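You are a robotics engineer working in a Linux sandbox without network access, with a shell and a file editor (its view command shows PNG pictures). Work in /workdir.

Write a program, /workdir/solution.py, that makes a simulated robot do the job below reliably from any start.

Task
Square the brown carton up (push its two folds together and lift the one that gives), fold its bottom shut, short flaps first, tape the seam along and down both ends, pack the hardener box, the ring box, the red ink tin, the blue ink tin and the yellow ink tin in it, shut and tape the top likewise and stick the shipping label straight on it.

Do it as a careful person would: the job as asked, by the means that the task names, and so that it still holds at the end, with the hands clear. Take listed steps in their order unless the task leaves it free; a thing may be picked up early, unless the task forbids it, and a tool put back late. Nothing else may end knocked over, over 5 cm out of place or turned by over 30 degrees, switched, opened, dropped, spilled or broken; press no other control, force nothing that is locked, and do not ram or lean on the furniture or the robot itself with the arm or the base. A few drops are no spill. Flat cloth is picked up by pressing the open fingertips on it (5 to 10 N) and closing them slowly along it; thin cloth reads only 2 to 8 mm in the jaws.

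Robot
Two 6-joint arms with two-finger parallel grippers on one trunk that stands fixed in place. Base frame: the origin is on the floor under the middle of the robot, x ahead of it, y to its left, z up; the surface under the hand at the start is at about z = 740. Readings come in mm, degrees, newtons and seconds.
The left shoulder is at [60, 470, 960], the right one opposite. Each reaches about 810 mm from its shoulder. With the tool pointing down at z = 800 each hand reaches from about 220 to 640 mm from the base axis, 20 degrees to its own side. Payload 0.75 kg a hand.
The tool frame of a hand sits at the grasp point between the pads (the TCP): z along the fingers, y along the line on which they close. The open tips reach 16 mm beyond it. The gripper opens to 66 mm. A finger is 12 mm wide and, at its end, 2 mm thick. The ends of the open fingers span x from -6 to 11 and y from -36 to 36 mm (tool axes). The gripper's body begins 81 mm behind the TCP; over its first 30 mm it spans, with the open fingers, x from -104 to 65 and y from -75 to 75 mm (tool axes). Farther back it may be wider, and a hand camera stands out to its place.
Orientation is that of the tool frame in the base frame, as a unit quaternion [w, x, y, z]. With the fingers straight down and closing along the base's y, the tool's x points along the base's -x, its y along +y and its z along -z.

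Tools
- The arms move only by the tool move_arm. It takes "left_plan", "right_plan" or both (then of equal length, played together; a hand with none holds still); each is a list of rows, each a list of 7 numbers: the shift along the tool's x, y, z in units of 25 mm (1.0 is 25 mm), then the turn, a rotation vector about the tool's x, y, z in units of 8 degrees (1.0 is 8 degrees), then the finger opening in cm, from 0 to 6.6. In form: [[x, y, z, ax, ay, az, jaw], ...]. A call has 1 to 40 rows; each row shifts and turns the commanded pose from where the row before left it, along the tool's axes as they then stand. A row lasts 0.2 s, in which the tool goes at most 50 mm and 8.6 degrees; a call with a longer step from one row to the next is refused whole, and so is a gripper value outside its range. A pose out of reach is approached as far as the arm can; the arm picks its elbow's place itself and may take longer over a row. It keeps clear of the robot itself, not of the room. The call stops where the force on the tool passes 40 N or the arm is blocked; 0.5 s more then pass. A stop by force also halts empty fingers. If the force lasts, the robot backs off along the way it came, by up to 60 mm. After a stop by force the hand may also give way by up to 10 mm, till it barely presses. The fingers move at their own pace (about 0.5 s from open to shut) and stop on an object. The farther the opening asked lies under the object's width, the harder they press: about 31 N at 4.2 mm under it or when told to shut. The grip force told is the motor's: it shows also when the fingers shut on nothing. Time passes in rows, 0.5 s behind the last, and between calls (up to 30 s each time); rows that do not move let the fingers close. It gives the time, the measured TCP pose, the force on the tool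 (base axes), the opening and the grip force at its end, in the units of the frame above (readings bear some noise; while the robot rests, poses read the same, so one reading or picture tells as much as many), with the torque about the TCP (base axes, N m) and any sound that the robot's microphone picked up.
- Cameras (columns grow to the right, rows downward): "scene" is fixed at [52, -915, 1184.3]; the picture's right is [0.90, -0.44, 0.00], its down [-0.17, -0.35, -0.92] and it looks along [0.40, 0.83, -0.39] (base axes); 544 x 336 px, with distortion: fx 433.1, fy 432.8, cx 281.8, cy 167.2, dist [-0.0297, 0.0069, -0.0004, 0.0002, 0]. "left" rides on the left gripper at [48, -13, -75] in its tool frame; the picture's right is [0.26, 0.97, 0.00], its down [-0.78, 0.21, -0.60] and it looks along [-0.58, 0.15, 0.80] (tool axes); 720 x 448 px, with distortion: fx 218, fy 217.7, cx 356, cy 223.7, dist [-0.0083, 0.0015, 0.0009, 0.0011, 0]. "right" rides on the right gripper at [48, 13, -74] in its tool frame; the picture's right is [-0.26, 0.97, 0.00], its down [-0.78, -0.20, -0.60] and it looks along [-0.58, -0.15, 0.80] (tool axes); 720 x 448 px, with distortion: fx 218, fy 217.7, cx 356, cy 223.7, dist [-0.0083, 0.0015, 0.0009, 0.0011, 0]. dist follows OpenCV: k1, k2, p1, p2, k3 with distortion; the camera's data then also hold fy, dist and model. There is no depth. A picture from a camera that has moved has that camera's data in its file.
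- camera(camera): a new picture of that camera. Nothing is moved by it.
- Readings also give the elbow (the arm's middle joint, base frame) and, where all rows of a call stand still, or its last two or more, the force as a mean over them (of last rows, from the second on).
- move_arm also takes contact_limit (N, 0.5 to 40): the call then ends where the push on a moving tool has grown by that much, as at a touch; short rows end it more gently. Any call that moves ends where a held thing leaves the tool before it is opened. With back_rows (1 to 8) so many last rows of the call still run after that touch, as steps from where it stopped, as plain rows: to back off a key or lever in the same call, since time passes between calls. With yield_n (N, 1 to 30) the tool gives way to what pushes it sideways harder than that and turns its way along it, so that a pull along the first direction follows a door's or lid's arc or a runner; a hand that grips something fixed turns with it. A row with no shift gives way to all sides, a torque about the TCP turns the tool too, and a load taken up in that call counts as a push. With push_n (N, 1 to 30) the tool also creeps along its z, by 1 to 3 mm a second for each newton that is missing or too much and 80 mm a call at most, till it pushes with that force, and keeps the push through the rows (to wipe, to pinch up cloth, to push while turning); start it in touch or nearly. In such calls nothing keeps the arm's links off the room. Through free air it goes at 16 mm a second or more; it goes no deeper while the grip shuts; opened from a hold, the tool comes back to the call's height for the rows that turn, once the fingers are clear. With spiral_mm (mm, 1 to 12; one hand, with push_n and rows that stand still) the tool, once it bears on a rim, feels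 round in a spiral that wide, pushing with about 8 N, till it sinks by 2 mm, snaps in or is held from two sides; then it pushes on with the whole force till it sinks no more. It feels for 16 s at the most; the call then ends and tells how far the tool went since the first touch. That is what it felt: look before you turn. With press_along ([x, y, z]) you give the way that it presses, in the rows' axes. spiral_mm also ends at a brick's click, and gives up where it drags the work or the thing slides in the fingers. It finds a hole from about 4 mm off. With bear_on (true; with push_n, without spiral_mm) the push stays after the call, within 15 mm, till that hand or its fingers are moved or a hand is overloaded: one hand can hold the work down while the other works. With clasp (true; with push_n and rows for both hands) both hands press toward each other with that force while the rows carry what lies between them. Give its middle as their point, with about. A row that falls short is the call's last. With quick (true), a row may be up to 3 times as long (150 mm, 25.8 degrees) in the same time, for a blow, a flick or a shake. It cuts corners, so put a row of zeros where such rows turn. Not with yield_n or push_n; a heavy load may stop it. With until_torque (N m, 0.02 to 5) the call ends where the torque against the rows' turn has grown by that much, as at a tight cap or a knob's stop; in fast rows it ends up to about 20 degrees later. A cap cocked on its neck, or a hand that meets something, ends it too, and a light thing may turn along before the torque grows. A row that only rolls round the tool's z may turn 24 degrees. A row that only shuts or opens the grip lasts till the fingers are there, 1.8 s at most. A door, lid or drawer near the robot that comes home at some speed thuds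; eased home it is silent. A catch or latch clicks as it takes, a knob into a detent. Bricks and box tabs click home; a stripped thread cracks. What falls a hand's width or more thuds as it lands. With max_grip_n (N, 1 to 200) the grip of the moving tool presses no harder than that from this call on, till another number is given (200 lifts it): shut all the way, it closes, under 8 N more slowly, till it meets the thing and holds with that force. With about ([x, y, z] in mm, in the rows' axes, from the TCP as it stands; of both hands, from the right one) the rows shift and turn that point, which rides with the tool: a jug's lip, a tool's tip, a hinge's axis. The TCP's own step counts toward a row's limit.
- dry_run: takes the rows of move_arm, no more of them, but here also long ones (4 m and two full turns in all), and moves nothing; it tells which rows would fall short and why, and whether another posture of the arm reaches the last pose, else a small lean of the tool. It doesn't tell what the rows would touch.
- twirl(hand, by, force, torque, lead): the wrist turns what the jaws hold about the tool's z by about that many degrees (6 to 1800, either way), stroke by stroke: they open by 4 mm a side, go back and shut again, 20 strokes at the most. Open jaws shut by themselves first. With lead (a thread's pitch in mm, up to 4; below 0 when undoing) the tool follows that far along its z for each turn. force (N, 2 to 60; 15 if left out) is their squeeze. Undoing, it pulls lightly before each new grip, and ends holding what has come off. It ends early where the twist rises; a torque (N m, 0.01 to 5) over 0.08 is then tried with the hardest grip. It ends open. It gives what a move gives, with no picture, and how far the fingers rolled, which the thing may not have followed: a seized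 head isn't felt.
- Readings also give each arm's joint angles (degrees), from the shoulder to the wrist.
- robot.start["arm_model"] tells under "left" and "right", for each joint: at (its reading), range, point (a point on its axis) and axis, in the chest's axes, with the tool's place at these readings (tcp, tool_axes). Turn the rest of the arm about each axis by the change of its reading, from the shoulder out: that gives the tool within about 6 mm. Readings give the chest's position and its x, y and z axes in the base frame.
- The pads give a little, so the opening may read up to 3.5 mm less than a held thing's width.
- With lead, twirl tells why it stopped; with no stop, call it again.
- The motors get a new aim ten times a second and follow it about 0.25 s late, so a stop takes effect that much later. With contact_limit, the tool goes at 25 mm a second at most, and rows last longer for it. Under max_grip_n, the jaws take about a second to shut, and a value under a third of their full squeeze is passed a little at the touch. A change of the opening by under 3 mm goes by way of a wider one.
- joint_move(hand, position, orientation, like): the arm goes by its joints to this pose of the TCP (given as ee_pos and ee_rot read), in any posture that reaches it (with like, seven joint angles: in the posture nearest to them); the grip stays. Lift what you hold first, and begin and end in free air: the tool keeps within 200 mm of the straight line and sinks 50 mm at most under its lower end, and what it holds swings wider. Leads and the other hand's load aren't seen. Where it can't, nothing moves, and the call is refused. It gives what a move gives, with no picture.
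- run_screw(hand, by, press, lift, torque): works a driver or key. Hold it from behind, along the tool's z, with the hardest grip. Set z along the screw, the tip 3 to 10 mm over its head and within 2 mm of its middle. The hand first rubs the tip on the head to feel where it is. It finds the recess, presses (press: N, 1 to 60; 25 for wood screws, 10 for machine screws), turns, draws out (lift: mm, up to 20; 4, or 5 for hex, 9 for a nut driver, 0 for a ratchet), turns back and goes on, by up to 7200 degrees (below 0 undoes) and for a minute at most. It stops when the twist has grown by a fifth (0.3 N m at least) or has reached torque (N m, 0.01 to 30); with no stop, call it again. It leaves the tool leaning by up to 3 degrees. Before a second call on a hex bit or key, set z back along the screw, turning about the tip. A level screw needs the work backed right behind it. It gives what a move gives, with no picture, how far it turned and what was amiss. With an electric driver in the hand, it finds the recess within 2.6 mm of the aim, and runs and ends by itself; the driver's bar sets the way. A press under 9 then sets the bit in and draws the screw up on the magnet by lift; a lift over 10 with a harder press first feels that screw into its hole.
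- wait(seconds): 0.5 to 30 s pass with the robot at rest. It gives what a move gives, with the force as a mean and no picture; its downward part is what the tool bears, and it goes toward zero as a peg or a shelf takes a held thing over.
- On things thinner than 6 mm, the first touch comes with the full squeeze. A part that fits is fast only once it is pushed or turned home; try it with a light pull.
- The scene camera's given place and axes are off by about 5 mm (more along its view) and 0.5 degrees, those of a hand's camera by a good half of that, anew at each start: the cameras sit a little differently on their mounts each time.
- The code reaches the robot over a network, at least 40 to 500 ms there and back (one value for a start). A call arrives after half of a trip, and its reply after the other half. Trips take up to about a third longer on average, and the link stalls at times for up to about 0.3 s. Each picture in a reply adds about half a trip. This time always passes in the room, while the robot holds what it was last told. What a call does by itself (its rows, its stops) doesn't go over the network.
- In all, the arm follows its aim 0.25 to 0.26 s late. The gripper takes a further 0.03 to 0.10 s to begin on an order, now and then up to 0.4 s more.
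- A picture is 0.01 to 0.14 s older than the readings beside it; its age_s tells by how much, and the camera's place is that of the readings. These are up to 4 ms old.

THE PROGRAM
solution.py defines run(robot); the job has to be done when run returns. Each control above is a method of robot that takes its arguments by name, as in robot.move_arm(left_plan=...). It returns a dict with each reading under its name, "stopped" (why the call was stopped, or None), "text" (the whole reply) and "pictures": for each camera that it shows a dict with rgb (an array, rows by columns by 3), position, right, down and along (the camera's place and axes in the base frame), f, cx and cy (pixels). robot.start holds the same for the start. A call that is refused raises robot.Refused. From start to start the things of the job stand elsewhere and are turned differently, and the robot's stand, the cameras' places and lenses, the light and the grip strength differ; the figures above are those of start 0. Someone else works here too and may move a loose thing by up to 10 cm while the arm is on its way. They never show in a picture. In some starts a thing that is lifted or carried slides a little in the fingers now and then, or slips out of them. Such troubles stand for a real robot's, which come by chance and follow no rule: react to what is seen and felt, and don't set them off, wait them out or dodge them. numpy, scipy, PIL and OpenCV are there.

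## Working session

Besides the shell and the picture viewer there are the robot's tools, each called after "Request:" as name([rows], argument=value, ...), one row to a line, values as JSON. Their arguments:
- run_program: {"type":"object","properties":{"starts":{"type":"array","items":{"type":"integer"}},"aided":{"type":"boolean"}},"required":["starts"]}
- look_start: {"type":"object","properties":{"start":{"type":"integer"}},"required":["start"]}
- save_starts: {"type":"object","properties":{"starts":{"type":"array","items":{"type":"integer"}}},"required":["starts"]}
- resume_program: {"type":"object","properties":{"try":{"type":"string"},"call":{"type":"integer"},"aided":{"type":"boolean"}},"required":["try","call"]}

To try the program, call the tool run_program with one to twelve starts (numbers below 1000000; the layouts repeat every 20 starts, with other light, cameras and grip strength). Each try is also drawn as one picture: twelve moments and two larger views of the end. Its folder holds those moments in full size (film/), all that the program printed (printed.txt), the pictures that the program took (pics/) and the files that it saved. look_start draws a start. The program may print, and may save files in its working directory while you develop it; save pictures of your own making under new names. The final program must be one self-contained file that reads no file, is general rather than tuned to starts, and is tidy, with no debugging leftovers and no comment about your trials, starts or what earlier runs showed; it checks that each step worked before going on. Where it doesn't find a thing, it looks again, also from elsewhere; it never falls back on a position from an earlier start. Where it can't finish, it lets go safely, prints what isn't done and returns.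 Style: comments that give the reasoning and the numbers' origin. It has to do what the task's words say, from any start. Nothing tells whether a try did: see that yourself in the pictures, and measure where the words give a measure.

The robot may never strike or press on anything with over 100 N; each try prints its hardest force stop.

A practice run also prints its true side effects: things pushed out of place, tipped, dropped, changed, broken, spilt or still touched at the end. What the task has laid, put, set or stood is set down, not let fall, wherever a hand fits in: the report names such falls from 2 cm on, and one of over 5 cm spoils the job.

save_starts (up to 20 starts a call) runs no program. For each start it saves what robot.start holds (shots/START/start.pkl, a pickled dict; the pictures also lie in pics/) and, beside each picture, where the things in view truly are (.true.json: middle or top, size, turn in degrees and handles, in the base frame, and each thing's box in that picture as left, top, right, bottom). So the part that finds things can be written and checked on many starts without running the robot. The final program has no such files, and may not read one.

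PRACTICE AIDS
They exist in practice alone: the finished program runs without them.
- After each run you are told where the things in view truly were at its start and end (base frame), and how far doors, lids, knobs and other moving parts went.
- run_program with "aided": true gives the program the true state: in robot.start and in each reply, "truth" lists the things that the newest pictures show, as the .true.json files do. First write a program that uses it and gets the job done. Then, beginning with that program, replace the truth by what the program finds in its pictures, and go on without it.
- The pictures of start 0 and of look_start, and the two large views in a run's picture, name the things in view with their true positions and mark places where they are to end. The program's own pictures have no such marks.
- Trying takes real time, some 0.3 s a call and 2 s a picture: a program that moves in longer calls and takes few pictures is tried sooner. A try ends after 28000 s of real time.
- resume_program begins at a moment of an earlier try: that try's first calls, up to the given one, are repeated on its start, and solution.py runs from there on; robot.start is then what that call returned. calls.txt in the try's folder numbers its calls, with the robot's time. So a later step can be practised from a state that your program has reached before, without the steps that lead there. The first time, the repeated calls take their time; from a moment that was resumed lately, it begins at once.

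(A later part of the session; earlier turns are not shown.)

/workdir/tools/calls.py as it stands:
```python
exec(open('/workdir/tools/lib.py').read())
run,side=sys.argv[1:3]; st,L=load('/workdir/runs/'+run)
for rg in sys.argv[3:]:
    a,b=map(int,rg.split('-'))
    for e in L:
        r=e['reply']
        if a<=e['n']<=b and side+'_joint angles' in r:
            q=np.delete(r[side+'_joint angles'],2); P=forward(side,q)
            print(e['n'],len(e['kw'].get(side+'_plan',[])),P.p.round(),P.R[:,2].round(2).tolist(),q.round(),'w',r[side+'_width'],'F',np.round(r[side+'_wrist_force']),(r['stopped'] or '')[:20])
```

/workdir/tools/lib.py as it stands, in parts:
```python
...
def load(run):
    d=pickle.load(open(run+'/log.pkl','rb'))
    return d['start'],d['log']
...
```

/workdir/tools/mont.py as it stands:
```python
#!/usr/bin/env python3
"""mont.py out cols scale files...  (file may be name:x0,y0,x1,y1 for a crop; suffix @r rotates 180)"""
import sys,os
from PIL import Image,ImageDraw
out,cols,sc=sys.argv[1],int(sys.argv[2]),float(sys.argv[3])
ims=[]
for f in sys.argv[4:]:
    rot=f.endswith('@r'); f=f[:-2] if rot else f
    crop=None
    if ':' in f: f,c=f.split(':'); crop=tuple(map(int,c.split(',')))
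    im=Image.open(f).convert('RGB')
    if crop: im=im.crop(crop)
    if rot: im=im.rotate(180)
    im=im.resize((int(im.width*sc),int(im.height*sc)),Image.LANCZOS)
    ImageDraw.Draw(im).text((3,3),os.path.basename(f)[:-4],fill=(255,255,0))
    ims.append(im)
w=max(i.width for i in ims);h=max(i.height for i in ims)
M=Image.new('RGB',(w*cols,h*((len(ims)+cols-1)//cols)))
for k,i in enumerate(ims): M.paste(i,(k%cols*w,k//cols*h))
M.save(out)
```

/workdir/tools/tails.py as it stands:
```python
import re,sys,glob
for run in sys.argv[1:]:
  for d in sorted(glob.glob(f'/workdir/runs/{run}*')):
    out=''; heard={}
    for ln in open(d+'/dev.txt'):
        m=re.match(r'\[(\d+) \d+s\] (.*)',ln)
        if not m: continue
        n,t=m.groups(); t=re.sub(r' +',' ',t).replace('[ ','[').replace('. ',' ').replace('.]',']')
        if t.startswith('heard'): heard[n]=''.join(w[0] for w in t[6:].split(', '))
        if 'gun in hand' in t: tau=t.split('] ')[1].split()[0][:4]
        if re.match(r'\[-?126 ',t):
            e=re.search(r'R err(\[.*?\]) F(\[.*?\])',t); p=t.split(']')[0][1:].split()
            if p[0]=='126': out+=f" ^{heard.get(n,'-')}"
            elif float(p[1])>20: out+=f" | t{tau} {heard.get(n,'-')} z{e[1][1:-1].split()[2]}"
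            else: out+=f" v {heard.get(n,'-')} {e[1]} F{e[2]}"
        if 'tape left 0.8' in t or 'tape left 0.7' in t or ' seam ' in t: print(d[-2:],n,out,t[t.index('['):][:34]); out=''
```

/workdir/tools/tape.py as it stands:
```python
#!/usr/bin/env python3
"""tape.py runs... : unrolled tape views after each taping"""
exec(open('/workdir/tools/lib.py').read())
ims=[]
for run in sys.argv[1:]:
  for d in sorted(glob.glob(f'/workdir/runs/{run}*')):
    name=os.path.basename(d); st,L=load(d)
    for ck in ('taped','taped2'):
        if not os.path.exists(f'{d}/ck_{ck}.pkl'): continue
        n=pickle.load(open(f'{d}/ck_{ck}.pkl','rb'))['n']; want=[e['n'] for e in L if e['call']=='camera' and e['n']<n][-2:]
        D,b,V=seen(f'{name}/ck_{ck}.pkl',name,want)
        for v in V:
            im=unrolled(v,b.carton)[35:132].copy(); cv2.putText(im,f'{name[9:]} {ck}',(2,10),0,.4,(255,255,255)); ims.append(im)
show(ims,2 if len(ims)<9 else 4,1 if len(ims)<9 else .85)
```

```bash
cd /workdir && cat src/p_job.py && python3 tools/calls.py 088_start44 right 276-283; grep -h "gun down" runs/088_*/dev.txt | cut -c1-260
```

```text
# ----------------------------------------------------------------------------------------------
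# The job
# ----------------------------------------------------------------------------------------------

def shut_short_flaps(bench):
    """If the second pinch feels wrong too, the long flaps will show whether the short ones are in."""
    for _ in range(3):
        if fold_short_flaps(bench, taping_place(bench, bench.carton)) and min(bench.carton.upper[:2]) > 70:
            return


def shut_long_flaps(bench):
    """From 36 degrees on, the open fingers can span both flaps and hold them down."""
    for _ in range(3):
        if min(bench.carton.upper[2:]) > 37:
            return
        bend_long_flaps(bench, 89)
    if min(bench.carton.upper[2:]) < 34:
        raise Trouble("the long flaps do not shut")


def tape_end(bench):
    """The first strip counts if its two tails were both heard and seen, a later one if either."""
    first = True
    for _ in range(5):
        if bench.tails_heard is None:
            if taping_room(bench, bench.carton, GUN_SWUNG[1])[0] < -2:
                move_carton(bench, taping_place(bench, bench.carton))
            shut_long_flaps(bench)
            take_gun(bench)
            tape_seam(bench)
            put_gun_back(bench)
        if bench.tails_heard is not None:
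            holding, seen = tape_shown(bench)
            heard, bench.tails_heard = bench.tails_heard, None
            if holding and (heard and seen if first else heard or seen):
                return
            first = False
    raise Trouble("the tape does not hold the seam")


def tidy_up(bench):
    for _ in range(3):
        if bench.gun_hangs or bench.gun_fallen and not bench.rig.right.load:
            take_gun(bench)
        if not bench.rig.right.load:
            return
        put_gun_back(bench)


def let_go(bench):
    """After trouble: ease off, draw both hands up, and set down what they still hold."""
    rig = bench.rig
    for arm in rig.arms.values():
        arm.bias = np.zeros(6)
        if arm.held is None:
            arm.jaw = min(arm.width + 20, OPEN)
        with suppress(Trouble):
            rig.move(**{arm.side: arm.pose}, step=8)
            for _ in range(4):
                if gap_to_blocks(balls_of(arm), [TABLE_BLOCK, *bench.blocks(bench.gun)]) < 25:
                    rig.move(**{arm.side: arm.goal.ahead(-12).moved(30 * Z)}, step=10)
    with suppress(Trouble):
        if bench.in_hand and not lost(bench):
            put_aside(bench)
    with suppress(Trouble):
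        if rig.right.load and not holds_gun(rig.right):
            find_fallen_gun(bench)
        if rig.right.load or bench.tails_heard is not None:
            tidy_up(bench)


STEPS = [("finding the things", Bench.survey), ("making room", clear_space), ("squaring the carton up", square_up),
         ("turning its bottom up", stand_on_end), ("folding the bottom's short flaps", shut_short_flaps),
         ("folding its long flaps", shut_long_flaps), ("taping the bottom", tape_end),
         ("turning the carton upright", turn_upright), ("opening it wide", flare), ("packing the five items", pack),
         ("folding the top's short flaps", shut_short_flaps), ("folding its long flaps", shut_long_flaps),
         ("taping the top", tape_end), ("laying the label on", place_label), ("pressing it on straight", press_label),
         ("putting the tape gun back", tidy_up)]


def done(bench, step):
    """Each step goes on from where things stand, so after trouble it can be tried again."""
    for _ in range(4):
        try:
            step(bench)
            return True
        except Trouble as trouble:
            print(f"Trouble: {trouble}.")
            trace()
            let_go(bench)
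    return False


def run(robot):
    bench = Bench(Rig(robot))
    for k, (_, step) in enumerate(STEPS):
        if not done(bench, step):
            print("Not done: " + ", ".join(name for name, _ in STEPS[k:]) + ".")
            return
    print("The carton is packed, taped at bottom and top, and labelled.")
276 2 [ 360. -549.  878.] [0.62, 0.14, -0.77] [-31.  -8. 149.  74.  27.  76.] w 21.5 F [-2.  1. -2.] 
278 8 [ 357. -547.  819.] [0.63, 0.13, -0.76] [-31.   6. 153. 110.  28.  35.] w 21.5 F [ 2.  0. -1.] 
279 9 [ 364. -550.  761.] [0.66, 0.13, -0.74] [-32.  24. 151. 134.  39.   8.] w 21.5 F [-7.  1. 17.] 
280 1 [ 363. -547.  760.] [0.65, 0.14, -0.75] [-31.  24. 151. 133.  39.   8.] w 35.1 F [0. 1. 0.] stopped in row 1 (ri
281 7 [ 358. -556.  855.] [0.63, 0.12, -0.77] [-32.  -3. 151.  89.  26.  58.] w 50.3 F [-1.  0. -2.] 
[272 463s] gun down: L err[3.3 1.1 3.3] F[-1.  1. -1.] w66 R err[-0.6  0.8 -2.1] F[-3.  2.  1.] w22
[581 965s] gun down: L err[2.9 0.8 3.7] F[ 1. -1. -2.] w66 R err[-0.4 -0.6 -2.6] F[-3.  1.  1.] w22
[245 419s] gun down: L err[3.6 0.3 7.6] F[ 1. -1. -1.] w66 R err[-3.5  1.9 -2.4] F[-3.  0.  1.] w22
[557 955s] gun down: L err[5.2 1.6 2.4] F[ 1. -1. -2.] w66 R err[ 3.9  6.7 -0.4] F[-3.  0.  2.] w22
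[263 483s] gun down: L err[3.1 0.6 5.9] F[ 2. -2.  0.] w66 R err[1.7 2.5 0.5] F[-3. -0.  3.] w22
[550 993s] gun down: L err[ 4.5 -0.4  3.3] F[ 2. -1. -1.] w66 R err[ 1.1  2.9 -0.2] F[-5. -0.  9.] w22
[263 467s] gun down: L err[ 1.8 -0.4  6.2] F[ 3. -2. -1.] w66 R err[ 1.   1.9 -1.9] F[-3.  1.  4.] w22
[566 978s] gun down: L err[3.3 1.3 1.1] F[ 2. -1. -1.] w66 R err[ 2.5  2.5 -1.4] F[-4.  0.  5.] w22
[279 460s] gun down: L err[3.1 0.3 1.8] F[ 3. -2. -0.] w66 R err[7.2 6.7 0.9] F[-7.  1. 17.] w22
[566 929s] gun down: L err[3.  1.1 1.5] F[ 3. -3. -1.] w66 R err[5.  3.7 0.5] F[-7.  0. 15.] w22
[259 451s]  . lay the tape gun down 19.00 P[ 575. -509.  740.]z[0.0, 0.0, 1.0]y30 [ -9.   9.  77.  -0.  94. 141.]
[334 600s] gun down: L err[3.5 0.8 4.1] F[ 1. -0.  0.] w66 R err[1.6 1.1 2.3] F[-6.  0. 12.] w22
[657 1147s]  . lay the tape gun down 20.00 P[ 590. -634.  740.]z[0.0, 0.0, 1.0]y0 [-17.  17.  66.   0.  97. -17.]
[685 1206s] gun down: L err[-0.  -0.   0.3] F[ 0. -0.  0.] w66 R err[-0.2 -0.5  1.7] F[-4.  2.  7.] w22
[275 453s] gun down: L err[3.2 1.4 6.5] F[ 1. -2. -1.] w66 R err[ 2.7  3.2 -1.1] F[-3.  1.  6.] w22
[559 924s] gun down: L err[5.8 1.7 4. ] F[ 2. -1.  0.] w66 R err[7.4 5.2 2.7] F[-5.  1. 10.] w22
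[295 554s] gun down: L err[2.9 0.1 4.2] F[-0. -1. -0.] w66 R err[7.2 0.4 1.1] F[-2. -0.  3.] w22
[542 1017s]  . lay the tape gun down 19.50 P[ 591. -571.  740.]z[0.0, 0.0, 1.0]y15 [-13.  13.  71.  -0.  95. 152.]
[618 1184s] gun down: L err[ 5.1 -2.8  7.2] F[ 1. -1. -2.] w66 R err[1.5 0.3 0.6] F[-3. -0.  5.] w22
[281 451s] gun down: L err[3.3 0.5 1.4] F[-2.  2. -1.] w66 R err[0.1 0.9 0.2] F[-5.  2. 10.] w22
[576 903s] gun down: L err[ 3.6 -1.4  5.3] F[ 1. -1. -1.] w66 R err[2.7 3.2 0.6] F[-6.  1. 11.] w22
[247 458s] gun down: L err[3.4 1.7 2.2] F[ 0.  0. -0.] w66 R err[4.  1.  0.9] F[-5. -0.  6.] w22
[533 992s] gun down: L err[4.7 0.6 1.7] F[ 3. -1. -1.] w66 R err[ 3.5 -2.8  1.2] F[-4.  0. 10.] w22
[251 452s]  . lay the tape gun down 20.00 P[ 590. -634.  740.]z[0.0, 0.0, 1.0]y0 [-17.  17.  66.   0.  97. -17.]
[279 513s] gun down: L err[2.2 1.1 2.9] F[ 0. -0.  0.] w66 R err[ 0.4 -2.4  2.5] F[-2. -0.  6.] w22
[571 990s] gun down: L err[4.5 1.5 3.5] F[ 2. -1. -1.] w66 R err[ 1.1 -2.8  2.2] F[-8.  1. 22.] w22
[230 409s] gun down: L err[ 3.1  2.3 -0.7] F[ 3. -4. -0.] w66 R err[ 3.7  5.  -0.4] F[-5.  0.  8.] w22
[538 911s] gun down: L err[ 3.1 -0.2  5.2] F[ 1. -2. -1.] w66 R err[ 5.1  5.4 -0.2] F[-4.  0.  6.] w22
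```

```bash
cd /workdir && ls runs/088_start44 | head -30; python3 - <<'E'
import pickle
L=pickle.load(open('runs/088_start44/log.pkl','rb'))
print(type(L), len(L))
for c in L:
    if isinstance(c,dict) and c.get('n') in (279,280):
        print({k:(v if k!='reply' else {kk:vv for kk,vv in v.items() if kk in('text',)}) for k,v in c.items() if k not in ('args',)})
E
cat tools/calls.py; awk -F'[][ ]' '$2>=274 && $2<=284' runs/088_start44/dev.txt | cut -c1-400
```

```text
c002_left.png
c003_right.png
c005_left.png
c006_right.png
c008_left.png
c009_right.png
c011_left.png
c012_right.png
c014_left.png
c015_right.png
c017_left.png
c018_right.png
c020_left.png
c021_right.png
c023_left.png
c024_right.png
c025_scene.png
c027_left.png
c034_left.png
c043_left.png
c052_left.png
c062_left.png
c070_left.png
c080_left.png
c081_right.png
c082_scene.png
c091_left.png
c092_right.png
c093_scene.png
c110_left.png
<class 'dict'> 2
exec(open('/workdir/tools/lib.py').read())
run,side=sys.argv[1:3]; st,L=load('/workdir/runs/'+run)
for rg in sys.argv[3:]:
    a,b=map(int,rg.split('-'))
    for e in L:
        r=e['reply']
        if a<=e['n']<=b and side+'_joint angles' in r:
            q=np.delete(r[side+'_joint angles'],2); P=forward(side,q)
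            print(e['n'],len(e['kw'].get(side+'_plan',[])),P.p.round(),P.R[:,2].round(2).tolist(),q.round(),'w',r[side+'_width'],'F',np.round(r[side+'_wrist_force']),(r['stopped'] or '')[:20])
[277 455s]  . gun in hand 0.89 [-212.1   33.6   14.4] 53.24 [140.5  31.4 160.2] [-4.3 -6.4  0.3]
[279 460s] gun down: L err[3.1 0.3 1.8] F[ 3. -2. -0.] w66 R err[7.2 6.7 0.9] F[-7.  1. 17.] w22
[280 461s] stopped: stopped in row 1 (right hand): the force on the tool passed its limit at 40 N (the readings are from after the stop); the commanded pose is now the measured one
[283 463s]  . tape gun 0.71 [ 6.8 10.9  0. ]
[283 463s]  . look 18.92 [ 60. -13. 103.   2.  50.  -3.]
[283 463s]  . look 19.40 [ 10. -11.  99.  40.  86.  97.]
```

```bash
cd /workdir && python3 tools/tape.py 088 2>&1 | tail -5; python3 -c "
from PIL import Image; print(Image.open('/workdir/tmp/m.png').size)"
```

```text
(1462, 989)
```

View /workdir/tmp/m.png

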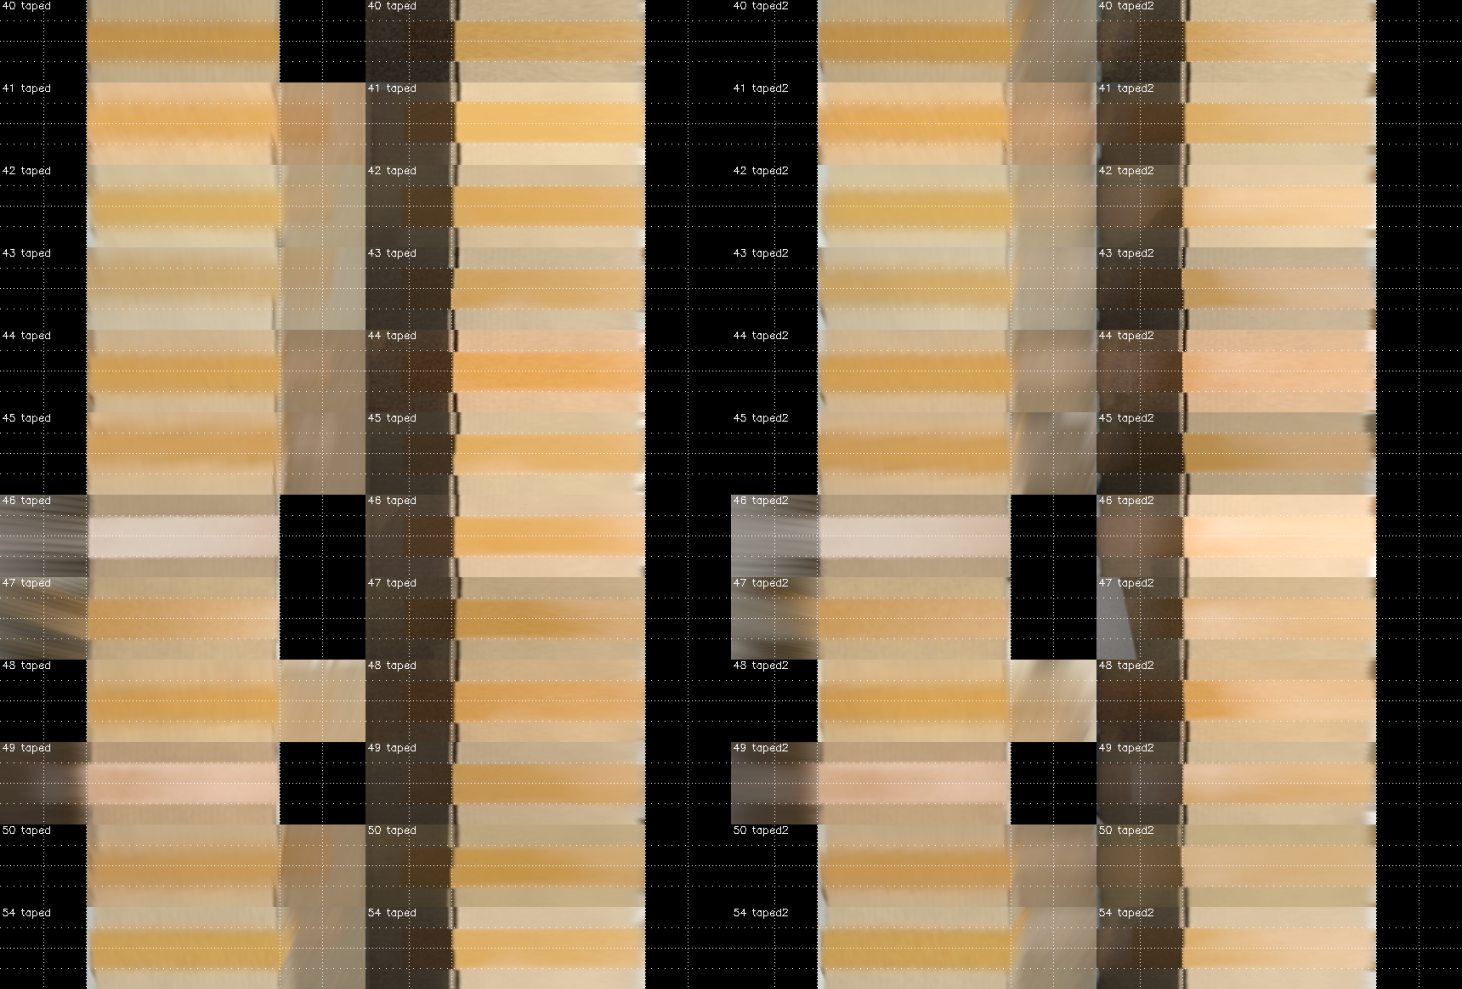

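```bash
cd /workdir && python3 tools/tails.py 088 2>&1 | cut -c1-220 | head -30; cat src/m_tape.py
```

```text
40 283  ^r ^rr | t52.1 r z-2.2 v r [-0.6 -1.2 -0.7] F[-7 3 -0] [47 39 22 10 36 56 15 46 28 57]
40 592  ^rsr ^srr | t52.4 r z-0.5 v rsr [0.1 0 0.3] F[-5 5 -2] [40 30 27 20 26 39 30 33 21 32]
41 256  ^r ^rr | t57.2 r z-0.7 v rr [0.2 -0.2 0.3] F[-5 3 -2] [65 59 58 52 47 49 50 47 53 48]
41 568  ^r ^rr | t58.1 r z-1.1 v rrsr [1 -0.5 0.2] F[-5 3 -2] [61 59 52 48 51 54 52 49 51 53]
42 274  ^r ^rr | t56.1 r z2.6 v rr [0.8 -0.8 4.8] F[-5 3 -2] [53 49 53 51 49 47 51 55 52 57]
42 561  ^r ^rr | t60.2 r z-1.7 v rrsr [1.9 0.3 0.4] F[-5 3 -2] [49 50 45 40 26 19 19 23 23 24]
43 274  ^r ^rr | t46.0 r z1.3 v rr [0.1 -0.7 3 ] F[-6 4 -2] [43 42 45 39 40 46 40 50 42 41]
43 577  ^r ^rr | t47.3 r z1.1 v rrsr [-0.5 1.2 1.5] F[-5 2 -2] [41 47 39 43 34 48 46 33 34 34]
44 290  ^r ^rr | t47.7 r z-0.9 v - [2.7 -0.9 1.1] F[-5 2 -2] | t47.7 - z3.3 v r [4.3 -0.5 5.7] F[-6 3 -1] [53 59 47 41 49 48 43 46 57 34]
44 577  ^rsr ^srr | t51.3 r z-3.9 v rsr [1 0.8 -0.8] F[-6 3 -2] [51 56 41 21 22 25 17 19 21 20]
45 345  ^r ^rr | t44.7 r z1.2 v r [1.7 -0.3 2 ] F[-5 3 -1] [47 43 37 39 39 52 41 40 38 44]
45 696  ^r ^rr | t53.2 r z-0.4 v rsr [-1.6 -0.8 1.2] F[-7 3 -1] [57 44 42 45 45 43 45 47 43 33]
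46 286  ^r ^rr | t48.8 r z-0.3 v r [1.5 -0.1 0.5] F[-5 3 -1] [62 51 51 54 45 49 51 52 48 51]
46 570  ^rsr ^srrr | t46.2 r z0.3 v rsr [0.8 0.8 1.5] F[-5 2 -2] [38 35 24 18 19 17 21 20 14 14]
47 306  ^- ^r ^- ^r | t53.1 r z0.7 v r [2.2 -0.7 2.5] F[-5 2 -1] [64 53 57 53 47 36 53 45 40 55]
47 629  ^rsr ^srrr | t57.0 r z-5.1 v rsr [-1.3 2.1 7.1] F[-8 1 5] [70 58 53 44 45 38 25 20 18 6]
48 292  ^r ^rr | t48.9 r z2.1 v rr [0.8 -0.4 2.9] F[-5 3 -2] [57 53 49 50 43 52 30 41 38 47]
48 587  ^rsr ^srrr | t53.4 r z1.1 v rrsr [-0.1 0.3 1.6] F[-6 3 -2] [43 50 42 48 43 41 41 42 41 34]
49 258  ^r ^rr | t50.8 r z2.6 v rr [0.8 0 3.2] F[-5 3 -2] [40 37 36 36 24 27 26 28 25 25]
49 544  ^r ^srrr | t56.7 r z-3.2 v rsr [-0.4 -0.6 -0.3] F[-7 5 -2] [18 15 17 18 20 25 29 35 36 37]
50 290  ^r ^rr | t46.9 r z0.2 v rr [0.9 -0.3 -0.1] F[-6 4 -2] [57 58 55 56 54 51 52 48 49 43]
50 582  ^rsr ^srrr | t47.6 r z-1.5 v rrsr [2.4 -0.8 -1.6] F[-5 3 -1] [18 16 17 16 16 15 16 15 14 15]
54 241  ^r ^rr | t54.7 r z-4.4 v rr [0.5 1.4 -2.8] F[-4 2 -2] [53 44 41 42 42 40 41 39 45 42]
54 549  ^rsr ^srr | t50.4 r z-0 v rrsr [2.3 -0.3 1.4] F[-5 2 -2] [55 47 53 46 43 47 44 46 36 49]


# ----------------------------------------------------------------------------------------------
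# Taping. The right hand runs the gun up the +x end wall, along the seam and down the other end.
# ----------------------------------------------------------------------------------------------

FIRST_TAIL, LAST_TAIL = 54.0, 64.0          # how far under the top the roller starts and ends
# The handle's elevation at the first end, on top and at the other end, where the blade would meet
# the wall from 46 degrees on.
STEEP, UPRIGHT, TRAILING = 87.0, 78.0, 34.0
PRIED = 1.1     # degrees that the gun turns in the jaws for each newton that it pushes on a wall
SIDE_X, TOP_Z = HALF_LENGTH + ROLLER_RADIUS, HALF_HEIGHT + ROLLER_RADIUS


def gun_at(carton, x, z, elevation):
    """The gun with its roller's middle over the seam, its handle raised on the leading side."""
    return carton.pose @ touching(vec(x, 0, z), axes(-Y, X * cos(elevation) - Z * sin(elevation)), ROLLER)


def hand_at(carton, grip, x, z, elevation, push=0):
    push = push + np.zeros(3)
    return Press(gun_at(carton, x, z, elevation) @ grip.turned(rot_z(PRIED * push[0])), carton.pose.R @ push)


def across_seam(carton, height):
    """The open fingers, one on each long flap, near the end that is taped last."""
    return carton.pose @ touching(vec(-70, 0, HALF_HEIGHT + height), attitude(33, 180, 180), TOE)


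def beside_seam(carton, height):
    return carton.pose @ touching(vec(-20, 60, HALF_HEIGHT + height), attitude(33, 90, 270), HEEL)


def taping_room(bench, carton, grip):
    rig, blocks, low = bench.rig, bench.blocks(bench.carton, bench.gun), HALF_HEIGHT - LAST_TAIL
    stroke = [(SIDE_X + 35, low, STEEP), (SIDE_X, HALF_HEIGHT - 12, STEEP - 4, -6 * X), (SIDE_X + 5, TOP_Z + 15, STEEP - 4),
              (0, TOP_Z, UPRIGHT), (-100, TOP_Z, 70), (-SIDE_X - 8, TOP_Z, TRAILING), (-SIDE_X, low, TRAILING, 6 * X),
              (-SIDE_X - 25, low, 80)]
    room, q = ease(rig.right, [hand_at(carton, grip, *spot) for spot in stroke], blocks, 22, gun_balls(grip))
    return min(room, ease(rig.left, [across_seam(carton, 70), across_seam(carton, 0), beside_seam(carton, 30)], blocks)[0]), q


def taping_place(bench, carton):
    """Once its bottom is shut, the carton is also to be labelled there."""
    options = []
    for place in product(range(325, 410, 15), range(-120, -55, 15), (-22, -28, -34, -40)):
        carton = carton.at(*place)
        room = min(footing(bench, carton), pinch_plan(bench, [carton])[0] + 5,
                   *(taping_room(bench, carton, grip)[0] for grip in GUN_SWUNG[::2]))
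        options.append((room - np.linalg.norm(place - vec(365, -85, -26)) / 15, vec(*place)))
    if carton.lower[0]:
        options = [(min(room, label_plan(bench, carton.but(upper=[90] * 4).at(*place))[0]) + room / 20, place)
                   for room, place in options if room > -5]
    return best(options, "tape the carton", -5)[0]


def hold_down(rig, pose, heights):
    """The left hand comes down on pose(height), harder and harder."""
    rig.work(left=[Press(pose(height), -push * Z) for height, push in heights])


def roll(bench, *spots, step=6):
    """Take the roller through spots: x, z, elevation and push, in the carton's frame. Gives what
    was heard on the way."""
    rig, carton = bench.rig, bench.carton.but(pose=bench.carton.pose.moved(-bench.gun_shift))
    rig.heard = ""
    stopped = rig.move(right=[hand_at(carton, bench.gun_grip, *spot) for spot in spots], step=step, turn=min(step / 2, 3))
    tell(str(np.round(spots[-1][:3])))
    if not holds_gun(rig.right):
        raise Slipped(bench.gun)
    if stopped:
        raise Trouble(f"the tape gun was stopped ({stopped})")
    return rig.heard


def tape_aside(view, points, across):
    """How far the middle of the 48 mm wide tape lies to the side of some points; 0 if it is not seen."""
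    aside = np.arange(-55, 56.0)
    tape = sample(view.paint("tape"), view.project(points + aside[:, None, None] * across)).mean(1)
    width = aside[tape > max(tape.max() / 2, 0.08)]
    note("tape aside", (float(tape.max()), len(width), width.mean() if len(width) else 0))
    return across * (width.mean() if 38 < len(width) < 58 else 0)


def sight_roller(bench):
    """The roller must keep within 15 mm of the seam's line. Beyond the last edge, the left camera
    has both close by: the tape that lies on the seam, and the tape on the roller."""
    rig, carton, across = bench.rig, bench.carton, bench.carton.pose.R[:, 1]
    view, gun = rig.look("left"), (rig.right.pose @ bench.gun_grip.inv()).moved(bench.gun_shift)
    laid = carton.pose @ np.array([(x - HALF_LENGTH, 0, HALF_HEIGHT) for x in range(6, 26, 4)])
    bench.carton = carton.but(pose=carton.pose.moved(tape_aside(view, laid, across)))
    bench.gun_shift = bench.gun_shift + tape_aside(view, gun @ drum(0, 0, ROLLER_RADIUS, ROLLER[2:]), across)


def along_wall(bench, end, *spots):
    """Roll between two depths under the top, at their elevations. Till two stretches of tape are
    heard in a row it is tried again, harder and farther down. Gives whether they were, and joined
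    to the rest."""
    heard = ""
    for push, deeper in ((6, 1), (7.5, 1.15), (9, 1.25)):
        start, finish = ((HALF_HEIGHT - deeper * depth, elevation) for depth, elevation in spots)
        roll(bench, (end * (SIDE_X + 7), *start))
        bench.rig.settle(bench.rig.right)
        heard += roll(bench, (end * SIDE_X, *start, -end * push * X), step=3)
        heard += roll(bench, (end * SIDE_X, *finish, -end * push * X), step=3)
        heard += roll(bench, (end * (SIDE_X + 2), *finish), step=3)
        if re.search(r"rip\W*rip", heard):
            return not heard.startswith("snap")
    return False


def tape_seam(bench):
    """The tape sticks only where the roller presses it with over 3 N, and is then heard ripping
    off the roll. The roller would catch on the flaps' cut ends, so it goes round both edges in the
    air, which draws the tape tight over them. Notes whether tape was heard on both end walls."""
    rig, carton, left, right = bench.rig, bench.carton, bench.rig.left, bench.rig.right
    low, inner = HALF_HEIGHT - LAST_TAIL, HALF_LENGTH - 12
    left.jaw = OPEN
    q = taping_room(bench, carton, bench.gun_grip)[1]
    travel(rig, bench.blocks(bench.gun), left=across_seam(carton, 85), right=q - right.error(q))
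    if not bench.carton_stayed():
        return
    rig.move(left=across_seam(carton, 68), step=9)
    rig.settle(left, within=1, tries=3)
    hold_down(rig, lambda height: across_seam(carton, height), ((50, 0), (35, 2), (18, 7), (0, 15)))
    sight_gun(bench, ("scene", "left"))
    first = along_wall(bench, 1, (FIRST_TAIL, STEEP), (13, STEEP - 4))
    roll(bench, (SIDE_X + 2, TOP_Z + 10, STEEP - 4), (inner, TOP_Z + 10, UPRIGHT))
    sight_gun(bench, ("scene", "left"))
    roll(bench, (inner, TOP_Z + 6, UPRIGHT))
    rig.settle(right)
    roll(bench, (inner, TOP_Z, UPRIGHT, -10 * Z), (15, TOP_Z, UPRIGHT, -10 * Z))
    # The roller and the tape now keep the flaps shut, while the left hand makes way.
    rig.move(left=[across_seam(carton, 0), across_seam(carton, 25), beside_seam(carton, 25)], step=15)
    hold_down(rig, lambda height: beside_seam(carton, height), ((10, 0), (0, 15)))
    sight_gun(bench)
    roll(bench, (-inner - 6, TOP_Z, 66, -10 * Z))
    roll(bench, (-inner - 6, TOP_Z + 6, 66), (-SIDE_X - 8, TOP_Z + 2, TRAILING))
    sight_gun(bench, ("scene",))
    sight_roller(bench)
    last = along_wall(bench, -1, (20, TRAILING), (LAST_TAIL, TRAILING))
    # Tipped up and drawn away, the gun parts the tape.
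    roll(bench, (-SIDE_X - 30, low, 65), (-SIDE_X - 70, HALF_HEIGHT, 80), (-SIDE_X - 60, TOP_Z + 55, 80), step=10)
    rig.move(left=[beside_seam(carton, 0), beside_seam(carton, 60)], step=15)
    bench.carton, bench.tails_heard = carton.but(upper=[90] * 4), first and last
    # It leaves over the clear table; by the joints alone it would swing high and wide.
    weight = right.goal @ right.load_point
    rig.move(right=right.goal.moved(0.6 * (bench.gun_home @ GUN_WEIGHT - weight) * (1, 1, 0)), step=22)


def tape_share(carton, view, face, stretch):
    """On how much of a stretch along a face's x the view shows tape: some colour differs from
    the card's to both sides by 10 %. None if the view does not show the face."""
    along, across = np.meshgrid(np.arange(*stretch, 4.0), np.arange(-40, 41, 4.0))
    points = carton.pose @ face @ np.stack([along, across, 0 * along], -1)
    pixels, off = view.project(points), np.abs(across[:, 0])
    facing = unit(view.pose.p - points.mean((0, 1))) @ (carton.pose @ face).R[:, 2]
    if facing < 0.3 or (view.inside(pixels) * sample(view.free, pixels)).mean() < 0.9:
        return None
    colours = np.log(sample(np.float32(view.rgb), pixels) + 2)
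    contrast = np.abs(np.median(colours[off < 13], axis=0) - np.median(colours[off > 31], axis=0)).max(1)
    note("tape", (view.camera, facing, contrast[::1 + len(contrast) // 14] * 100))
    return np.mean(contrast > 0.1)


def tape_shown(bench):
    """Whether the long flaps stay shut with tape along their seam, and whether no end wall is seen
    without tape on its upper 45 mm. The seam is judged in the best view, since tape may glare."""
    rig, views = bench.rig, bench.views_round(bench.carton.pose.p)
    carton, ends, others = bench.sight_standing((1, 1, 15, 15), views), {}, None
    seam = max(tape_share(carton, view, Pose(HALF_HEIGHT * Z), (-100, 101)) or 0 for view in views)
    if min(carton.upper[2:]) < 70 or seam < 0.85:
        return False, False
    for side, k in END_OF.items():
        # Only between the fingers can a camera look so nearly level with the tool pointing down.
        arm, wall = rig.arms[side], carton.wall(k)
        ends[side] = bench.viewpoint(arm, wall @ (25 * Z), wall.yaw, 55, 230, others, unit(-15 * Z - arm.eye.p))
        others = balls_of(arm, ends[side])
    travel(rig, bench.blocks(), **ends)
    tails = [tape_share(carton, rig.look(side), Pose(R=rot_z(180 * k)) @ Pose((HALF_LENGTH, 0, HALF_HEIGHT), rot_y(90)), (9, 46))
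             for side, k in END_OF.items()]
    return True, all(share is None or share > 0.75 for share in tails)
```

```bash
cd /workdir && ls runs/088_start45/*.png | grep -v '/c[0-9]' ; ls runs/088_start45/film | head -20; awk -F'[][ ]' '$2>=640 && $2<=690' runs/088_start45/dev.txt | cut -c1-220; cat src/h_survey.py | sed -n 100,260p
```

```text
runs/088_start45/film.png
00_0s.png
01_126s.png
02_270s.png
03_416s.png
04_591s.png
05_710s.png
06_940s.png
07_1014s.png
08_1087s.png
09_1172s.png
10_1228s.png
11_1312s.png
[641 1118s] stopped: stopped in row 30 (right hand): the held thing left the tool; the commanded pose is now the measured one
[641 1118s] TROUBLE line  done tape_end put_gun_back travel follow <run_path>.Trouble: an arm was stopped on its way (stopped in row 30 (right hand): the held thing left the tool; the commanded pose is now the measured o
[645 1121s]  . look 19.64 [  9. -40. 135.   3.  55.  -6.]
[647 1124s]  . gun options 0.17 0.36 0.40 0.49 0.78
[647 1124s]  . find 0.78 P[ 493. -339.  881.]z[-0.97, -0.24, 0.04]y103
[647 1124s]  . pick the tape gun up 15.00 0 90 0 [-72.6  13.6 290.6] [ -10.   29.   86.   -1.   67. -114.]
[650 1132s]  . tape gun 0.51 [-1.4  1.   0. ]
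[657 1147s]  . lay the tape gun down 20.00 P[ 590. -634.  740.]z[0.0, 0.0, 1.0]y0 [-17.  17.  66.   0.  97. -17.]
[664 1172s]  . look 19.29 [-18. -33. 131.   3.  52.  -5.]
[666 1175s]  . gun options 0.78
[666 1175s]  . find 0.78 P[ 570. -750.  740.]z[0.0, 0.0, 1.0]y-23
[669 1182s]  . tape gun 0.68 [-3.5  1.   0. ]
[678 1196s] right hand out of reach, approached as far as the arm can: row 2 (row 2: the arm can't take that pose from this posture; short by 18.0 mm and 1.0 degrees)
[679 1196s]  . gun in hand 0.97 [-208.    34.    17.6] 49.54 [146.5  35.2 148. ] [-3.8 -7.1  3.3]
[683 1201s]  . gun in hand 0.88 [-208.6   33.5   17. ] 51.28 [142.1  31.9 153.7] [-3.8 -7.1  3.3]
[685 1206s] gun down: L err[-0.  -0.   0.3] F[ 0. -0.  0.] w66 R err[-0.2 -0.5  1.7] F[-4.  2.  7.] w22
[689 1209s]  . tape gun 0.63 [-1.1  0.1  0. ]
[689 1209s]  . look 19.03 [ 59. -10. 116.   3.  35.  -4.]
[689 1209s]  . look 19.54 [ 10.  -9. 112.  41.  74.  88.]
        self.gun_home = None                # where the gun lay
        self.gun_fallen = False             # it has slipped out of the hand since it lay there
        self.gun_hangs = 0                  # the hold, while it hangs by its tail
        self.gun_grip = None                # the tool in the held gun's frame
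        self.gun_shift = np.zeros(3)        # how far the loaded hand is off its reading
        self.tails_heard = None             # of a strip that is laid but not yet looked at
        self.in_hand = self.item_grasp = None       # the item in the left hand, and the tool in its frame
        self.packed = []
        self.label_grip, self.label_laid = None, False

    def blocks(self, *without):
        things = [self.carton, self.gun, self.feeder, self.leaflet, *self.items]
        return [part for thing in things if thing.pose and thing not in (*without, *self.packed, self.in_hand) for part in thing.blocks]

    def inset(self, point):
        """How far a point lies inside the table's near and left edges."""
        x, y, _ = self.table.inv() @ point
        return min(x, -y)

    def survey(self):
        rig, views = self.rig, []
        for places in zip(*SURVEY.values()):
            travel(rig, UNKNOWN, **{side: Pose(place[:3], attitude(*place[3:])) for side, place in zip(SIDES, places)})
            views += [rig.look(side) for side in SIDES]
        views.append(rig.look("scene"))
        whiten(rig, views)
        place, _ = Plan(views, "card", TABLE + 10).match(FLAT, self.carton.yaws)
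        place, agreement = calibrate(rig, views, place)
        note("calibration", (agreement,))
        if agreement < 0.75:
            raise Trouble("the flat carton was not seen clearly")
        self.carton.pose, self.table = on_table(*place), table_corner(views)
        rig.left.fixtures = [*ROBOT_BLOCKS, block(self.table, (-900, 900), (WALL, WALL + 200), (0, 900))]
        # The gun and the red tin share a colour, as do the leaflet's pictures and the carton.
        left, right, back = dict(y=(-250, 560)), dict(x=(130, 850), y=(-850, -250)), dict(x=(place[0] + 170, 950))
        for thing, area in [(self.leaflet, back), (self.feeder, left), (self.gun, right), *[(i, left) for i in self.items]]:
            thing.pose, agreement = thing.sought(views, **area)
            if agreement < 0.35:
                self.find(thing, **area)
        self.gun_home = self.gun.pose

    def viewpoint(self, arm, target, azimuth, lean, distance, others=None, sight=None):
        """Joint angles at which a hand's camera looks at a point, from about the given side."""
        options, blocks = [], self.blocks()
        for swerve, tilt, spin, nearer in product((0, -30, 30, -60, 60), (0, -15, 15), range(0, 360, 90), (0, 60)):
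            R = attitude(lean + tilt, azimuth + swerve, azimuth + swerve + spin)
            R, way = (R, R @ SIGHT) if sight is None else (R @ axes(sight, X).T, R[:, 2])
            pose = touching(target - (distance - nearer) * way, R, arm.eye.p)
            room, q = ease(arm, [pose], blocks, held=arm.held, others=others)
            cost = (abs(swerve) + 2 * abs(tilt) + nearer / 2 + spin % 180 / 3 + np.abs(q - arm.q).max() / 5) / 20
            options.append((min(room, 20) - cost, q))
        return best(options, "look", -10)[0]

    def view_from(self, arm, target, azimuth, lean, distance):
        others = balls_of(self.rig.right if arm is self.rig.left else self.rig.left)
        travel(self.rig, self.blocks(), **{arm.side: self.viewpoint(arm, target, azimuth, lean, distance, others)})
        return self.rig.look(arm.side)

    def find(self, thing, **area):
        """Look for a thing from several sides, round where it was last seen."""
        middle = thing.blocks[0][0].p
        arm = self.rig.left if middle[1] > -50 else self.rig.right
        area = area or dict(x=(middle[0] - 220, middle[0] + 220), y=(middle[1] - 300, middle[1] + 300))
        views, found = [self.rig.look("scene")] if arm is self.rig.right else [], []
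        if arm.held is None:
            arm.jaw = OPEN
        for swerve, lean in ((0, 30), (70, 30), (-70, 30), (0, 5), (140, 20)):
            with suppress(Trouble):
                views.append(self.view_from(arm, middle, homeward(arm, middle) + swerve, lean, 380))
                pose, agreement = thing.sought(views, self.blocks(thing), **area)
                note("find", (agreement, pose))
                found.append((agreement, pose))
                if agreement > thing.sure:
                    break
                if agreement > 0.35:
                    thing.pose = pose
                    middle = thing.blocks[0][0].p
        if roomiest(found[-3:])[0] < min(thing.sure, 0.5):
            raise Trouble(f"the {thing.name} was not found")
        thing.pose = roomiest(found[-3:])[1]

    def stayed(self, thing, views, within=8.0):
        """Bring a thing's pose up to date from close by. False if it is not where it was."""
        before = thing.pose
        pose, agreement = thing.fitted(views, before, self.blocks(thing))
        note(thing.name, (agreement, pose.p - before.p))
        if agreement < 0.4:
            self.find(thing)
            return False
        thing.pose = pose
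        return np.linalg.norm(pose.p - before.p) < within and abs(wrap(pose.yaw - before.yaw)) < within

    def views_round(self, target, swerves=(0, 40), lean=40, distance=400):
        """Pictures of a point from all three cameras, the hands' so far round from their shoulders.
        A hand that holds the tape gun stays where it is."""
        rig, ends = self.rig, {}
        others = balls_of(rig.right) if rig.right.load else None
        for arm, swerve in zip(rig.arms.values(), swerves):
            if not arm.load:
                ends[arm.side] = self.viewpoint(arm, target, homeward(arm, target) + swerve, lean, distance, others)
                others = balls_of(arm, ends[arm.side])
        travel(rig, self.blocks(), **ends)
        for arm in rig.arms.values():
            if arm.held is None and arm.jaw < OPEN:
                rig.grip(arm, OPEN)
        return [rig.look(camera) for camera in rig.mounts]

    def sight_carton(self, model, starts, spread, views=()):
        """Find the numbers, near one of the starts, for which model(numbers) is the carton as it
        now stands. Unless the given views show that, the hands go and look, and the place where they
        see most card is tried too: the first two numbers shift the carton."""
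        def solids(numbers):
            return [corners(part) for part in model(numbers).blocks]

        self.carton = model(starts[0])
        blocks = [STAND_BLOCK, *self.blocks(self.carton)]
        for swerves in (None, (0, 40), (-40, 80))[not views:]:
            if swerves:
                views = [*views, *self.views_round(self.carton.pose.p, swerves)]
                plan = Plan(views, "card", self.carton.pose.p[2], x=(130, 620), y=(-450, 450), blocks=blocks)
                middle = np.median(plan.points[plan.image > plan.image.max() - 0.4], axis=0)
                starts = [*starts, starts[-1] + np.pad((middle - model(starts[-1]).pose.p)[:2], (0, len(spread) - 2))]
            for rough, start in product((False, True), starts):
                guess = cover_best(views, "taped card", solids, start, 3 * np.array(spread)) if rough else start
                numbers, agreement = fit(lambda numbers: [(views, "taped card", solids(numbers))], guess, spread, blocks)
                note("carton", (agreement, numbers))
                if agreement > 0.62:
                    self.carton = model(numbers)
                    return numbers
        raise Trouble("the carton does not stand as it should")

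    def sight_standing(self, flaps=(3, 3, 3, 3), views=()):
        """Bring the standing carton up to date; `flaps` is how uncertain its upper flaps' angles are."""
        carton = self.carton

        def model(numbers):
            return carton.but(pose=Pose((*numbers[:2], carton.pose.p[2]), rot_z(numbers[2])),
                              shear=numbers[3], upper=numbers[4:])

        self.sight_carton(model, [[*carton.place, carton.shear, *carton.upper]], [20, 20, 8, 4, *flaps], views)
        tell("seen")
        return self.carton

    def carton_stayed(self, views=None):
        """A last look before the carton is touched, good to about 5 mm. False, with the carton
        found anew, if it is not where it was."""
        carton, views = self.carton, views or [self.rig.look(camera) for camera in self.rig.mounts]
        if isinstance(carton, Thing):
            return self.stayed(carton, views, within=13)

        def model(numbers):
            return carton.but(pose=carton.pose.moved([*numbers[:2], 0]).turned(rot_z(numbers[2])))

        numbers, agreement = fit(lambda numbers: [(views, "taped card", [corners(part) for part in model(numbers).blocks])],
                                 np.zeros(3), [10, 10, 4], [STAND_BLOCK, *self.blocks(carton)], reaches=(15, 9, 5, 4))
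        note("carton still", (agreement, numbers))
        if agreement > 0.45 and np.linalg.norm(numbers * (1, 1, 2)) < 8 or self.false_alarm:
            self.false_alarm = False
            return True
        self.false_alarm = np.linalg.norm(self.sight_carton(model, [np.zeros(3)], [30, 30, 8])) < 6
        return False
```

View /workdir/runs/088_start45/film.png

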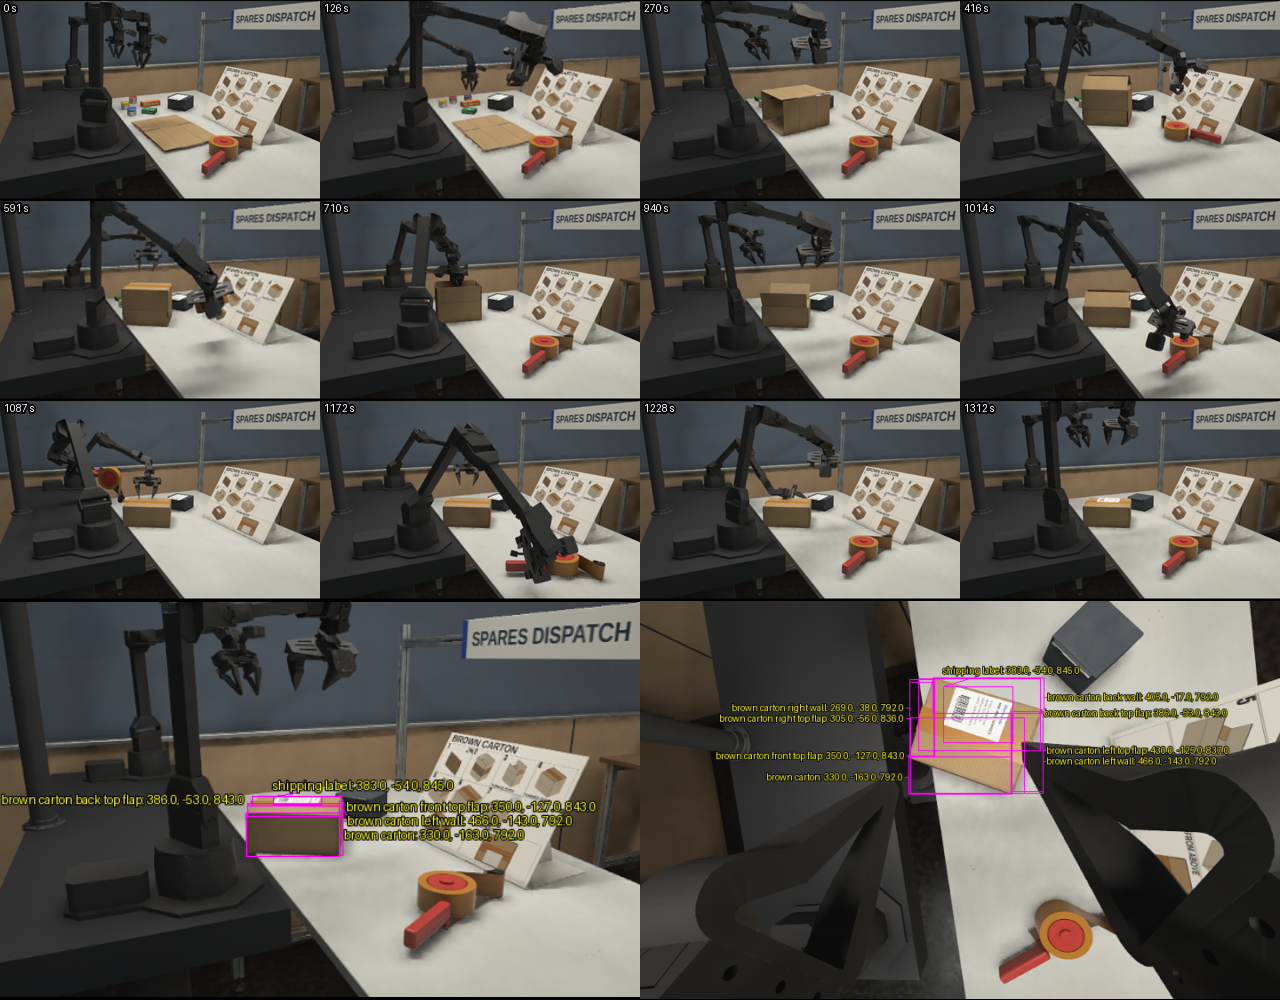

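```bash
cd /workdir && ls runs/088_start45/c66* runs/088_start50/c25* runs/088_start50/c26*; python3 tools/mont.py tmp/m.png 2 1 runs/088_start45/c666_right.png runs/088_start45/c664_scene.png
```

```text
runs/088_start45/c664_scene.png
runs/088_start45/c666_right.png
runs/088_start45/c668_right.png
runs/088_start45/c669_scene.png
runs/088_start50/c258_scene.png
runs/088_start50/c260_right.png
runs/088_start50/c262_right.png
runs/088_start50/c263_scene.png
```

```bash
cd /workdir && python3 tools/mont.py tmp/m.png 2 0.9 runs/088_start45/c666_right.png runs/088_start50/c260_right.png; cat tools/lib.py | head -70
```

```text
import pickle,sys,glob,json,os
for _f in sorted(glob.glob('/workdir/src/[a-y]_*.py')): exec(compile(open(_f).read(),_f,'exec'))
np.set_printoptions(precision=1,suppress=True,linewidth=200)
def load(run):
    d=pickle.load(open(run+'/log.pkl','rb'))
    return d['start'],d['log']
def pic(run,e):
    (c,p),=e['reply']['pictures'].items()
    return c,dict(p,rgb=cv2.imread(run+'/'+p['file'])[:,:,::-1])
def aims(st,L):
    """yield (entry, {side:(q,q_aim)}) for the move calls of a whole (not resumed) run"""
    A={s:forward(s,np.delete(st[s+'_joint angles'],2)) for s in SIDES}
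    for e in L:
        if e['call']!='move_arm': continue
        r=e['reply'];o={}
        for s in SIDES:
            q=np.delete(r[s+'_joint angles'],2)
            for row in e['kw'].get(s+'_plan',[]): A[s]=A[s]@Pose(vec(*row[:3])*25,from_rotvec(vec(*row[3:6])*8))
            if r['stopped']: A[s]=forward(s,q)
            o[s]=(q,inverse(s,A[s],q))
        yield e,o
def survey_dir(s): return f'/workdir/runs/{40+s//10:03d}_start{s}'
def all_truth(st,L):
    T={}
    for r in [st]+[e['reply'] for e in L]:
        for t in r.get('truth',[]): T[(t['name'],tuple(t['centre'])) if t['name']=='ink tin' else t['name']]=t
    return T
class _Still:
    def __init__(self,st): self.start=st
def views_of(run,rig=None,want=None):
    st,L=load(run); rig=rig or Rig(_Still(st)); out=[]
    for a in rig.arms.values(): a.read(st)
    for e in L:
        if e['call']=='camera':
            if want is None or e['n'] in want:
                c,p=pic(run,e); v=View(rig,c,p); v.n=e['n']; v.truth=e['reply'].get('truth'); out.append(v)
        elif 'left_joint angles' in e['reply']:
            for a in rig.arms.values(): a.read(e['reply']); a.jaw=a.width
    return rig,out,all_truth(st,L)
def grid(ims,cols):
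    h=max(i.shape[0] for i in ims); w=max(i.shape[1] for i in ims); M=np.zeros((h*-(-len(ims)//cols),w*cols,3),np.uint8)
    for k,i in enumerate(ims): M[k//cols*h:k//cols*h+i.shape[0],k%cols*w:k%cols*w+i.shape[1]]=i if i.ndim==3 else i[...,None]
    return M
def show(ims,cols,sc=1,name='/workdir/tmp/m.png'):
    cv2.imwrite(name,cv2.resize(grid(ims,cols),None,fx=sc,fy=sc,interpolation=cv2.INTER_AREA)[:,:,::-1])
def calibrated(s):
    rig,V,T=views_of(survey_dir(s)); d=pickle.load(open(f'/workdir/tmp/cal{s}.pkl','rb')); rig.white=d['white']
    for k,a in rig.arms.items(): a.offsets,a.sag,b=d['cal'][k]; a.base=Pose(*b)
    for k,m in d['mounts'].items(): rig.mounts[k]=Pose(*m)
    for v in V: v.place()
    return rig,V,T,d['flat']
def drawn(v,parts,blocks=(),reach=4,crop=None,z=2):
    im=cv2.resize(v.rgb,None,fx=z,fy=z,interpolation=cv2.INTER_CUBIC); allp=[]
    for paint,solids in parts:
        o=Outline(v,solids,paint,reach,blocks); at=v.project(o.points(np.vstack(solids)))
        for a,e,op,f in zip(at,o.edge,o.open,o.found):
            if op: cv2.circle(im,tuple(np.int32(np.round((a+.5)*z-.5))),1,(0,255,0) if f and np.linalg.norm(a-e)<2 else (255,0,255),-1); allp.append(a)
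    if crop:
        c=np.mean(allp,0) if allp else vec(360,224); x=int(np.clip(c[0]-crop/2,0,v.width-crop)*z); y=int(np.clip(c[1]-crop/2,0,v.height-crop)*z)
        im=im[y:y+int(crop*z),x:x+int(crop*z)]
    return im
def state(path):
    g=globals(); src=open('/workdir/src/dev.py').read(); g['_pk']=pickle
    exec(src[src.index('def thaw'):src.index('def gauge')],g)
    return thaw(path)[1]
def seen(ck,run,want):
    D=state(ck); rig,V,T=views_of('/workdir/runs/'+run,D['rig'],want); return D,D['bench'],V
def unrolled(v,c):
    s,y=np.meshgrid(np.arange(-215,215.),np.arange(83,-84.,-1)); over=np.maximum(np.abs(s)-HALF_LENGTH,0)
    P=c.pose@np.stack([np.clip(s,-HALF_LENGTH,HALF_LENGTH),y,HALF_HEIGHT-over],-1); N=np.where(over[...,None]>0,np.sign(s)[...,None]*X,Z)@c.pose.R.T
```

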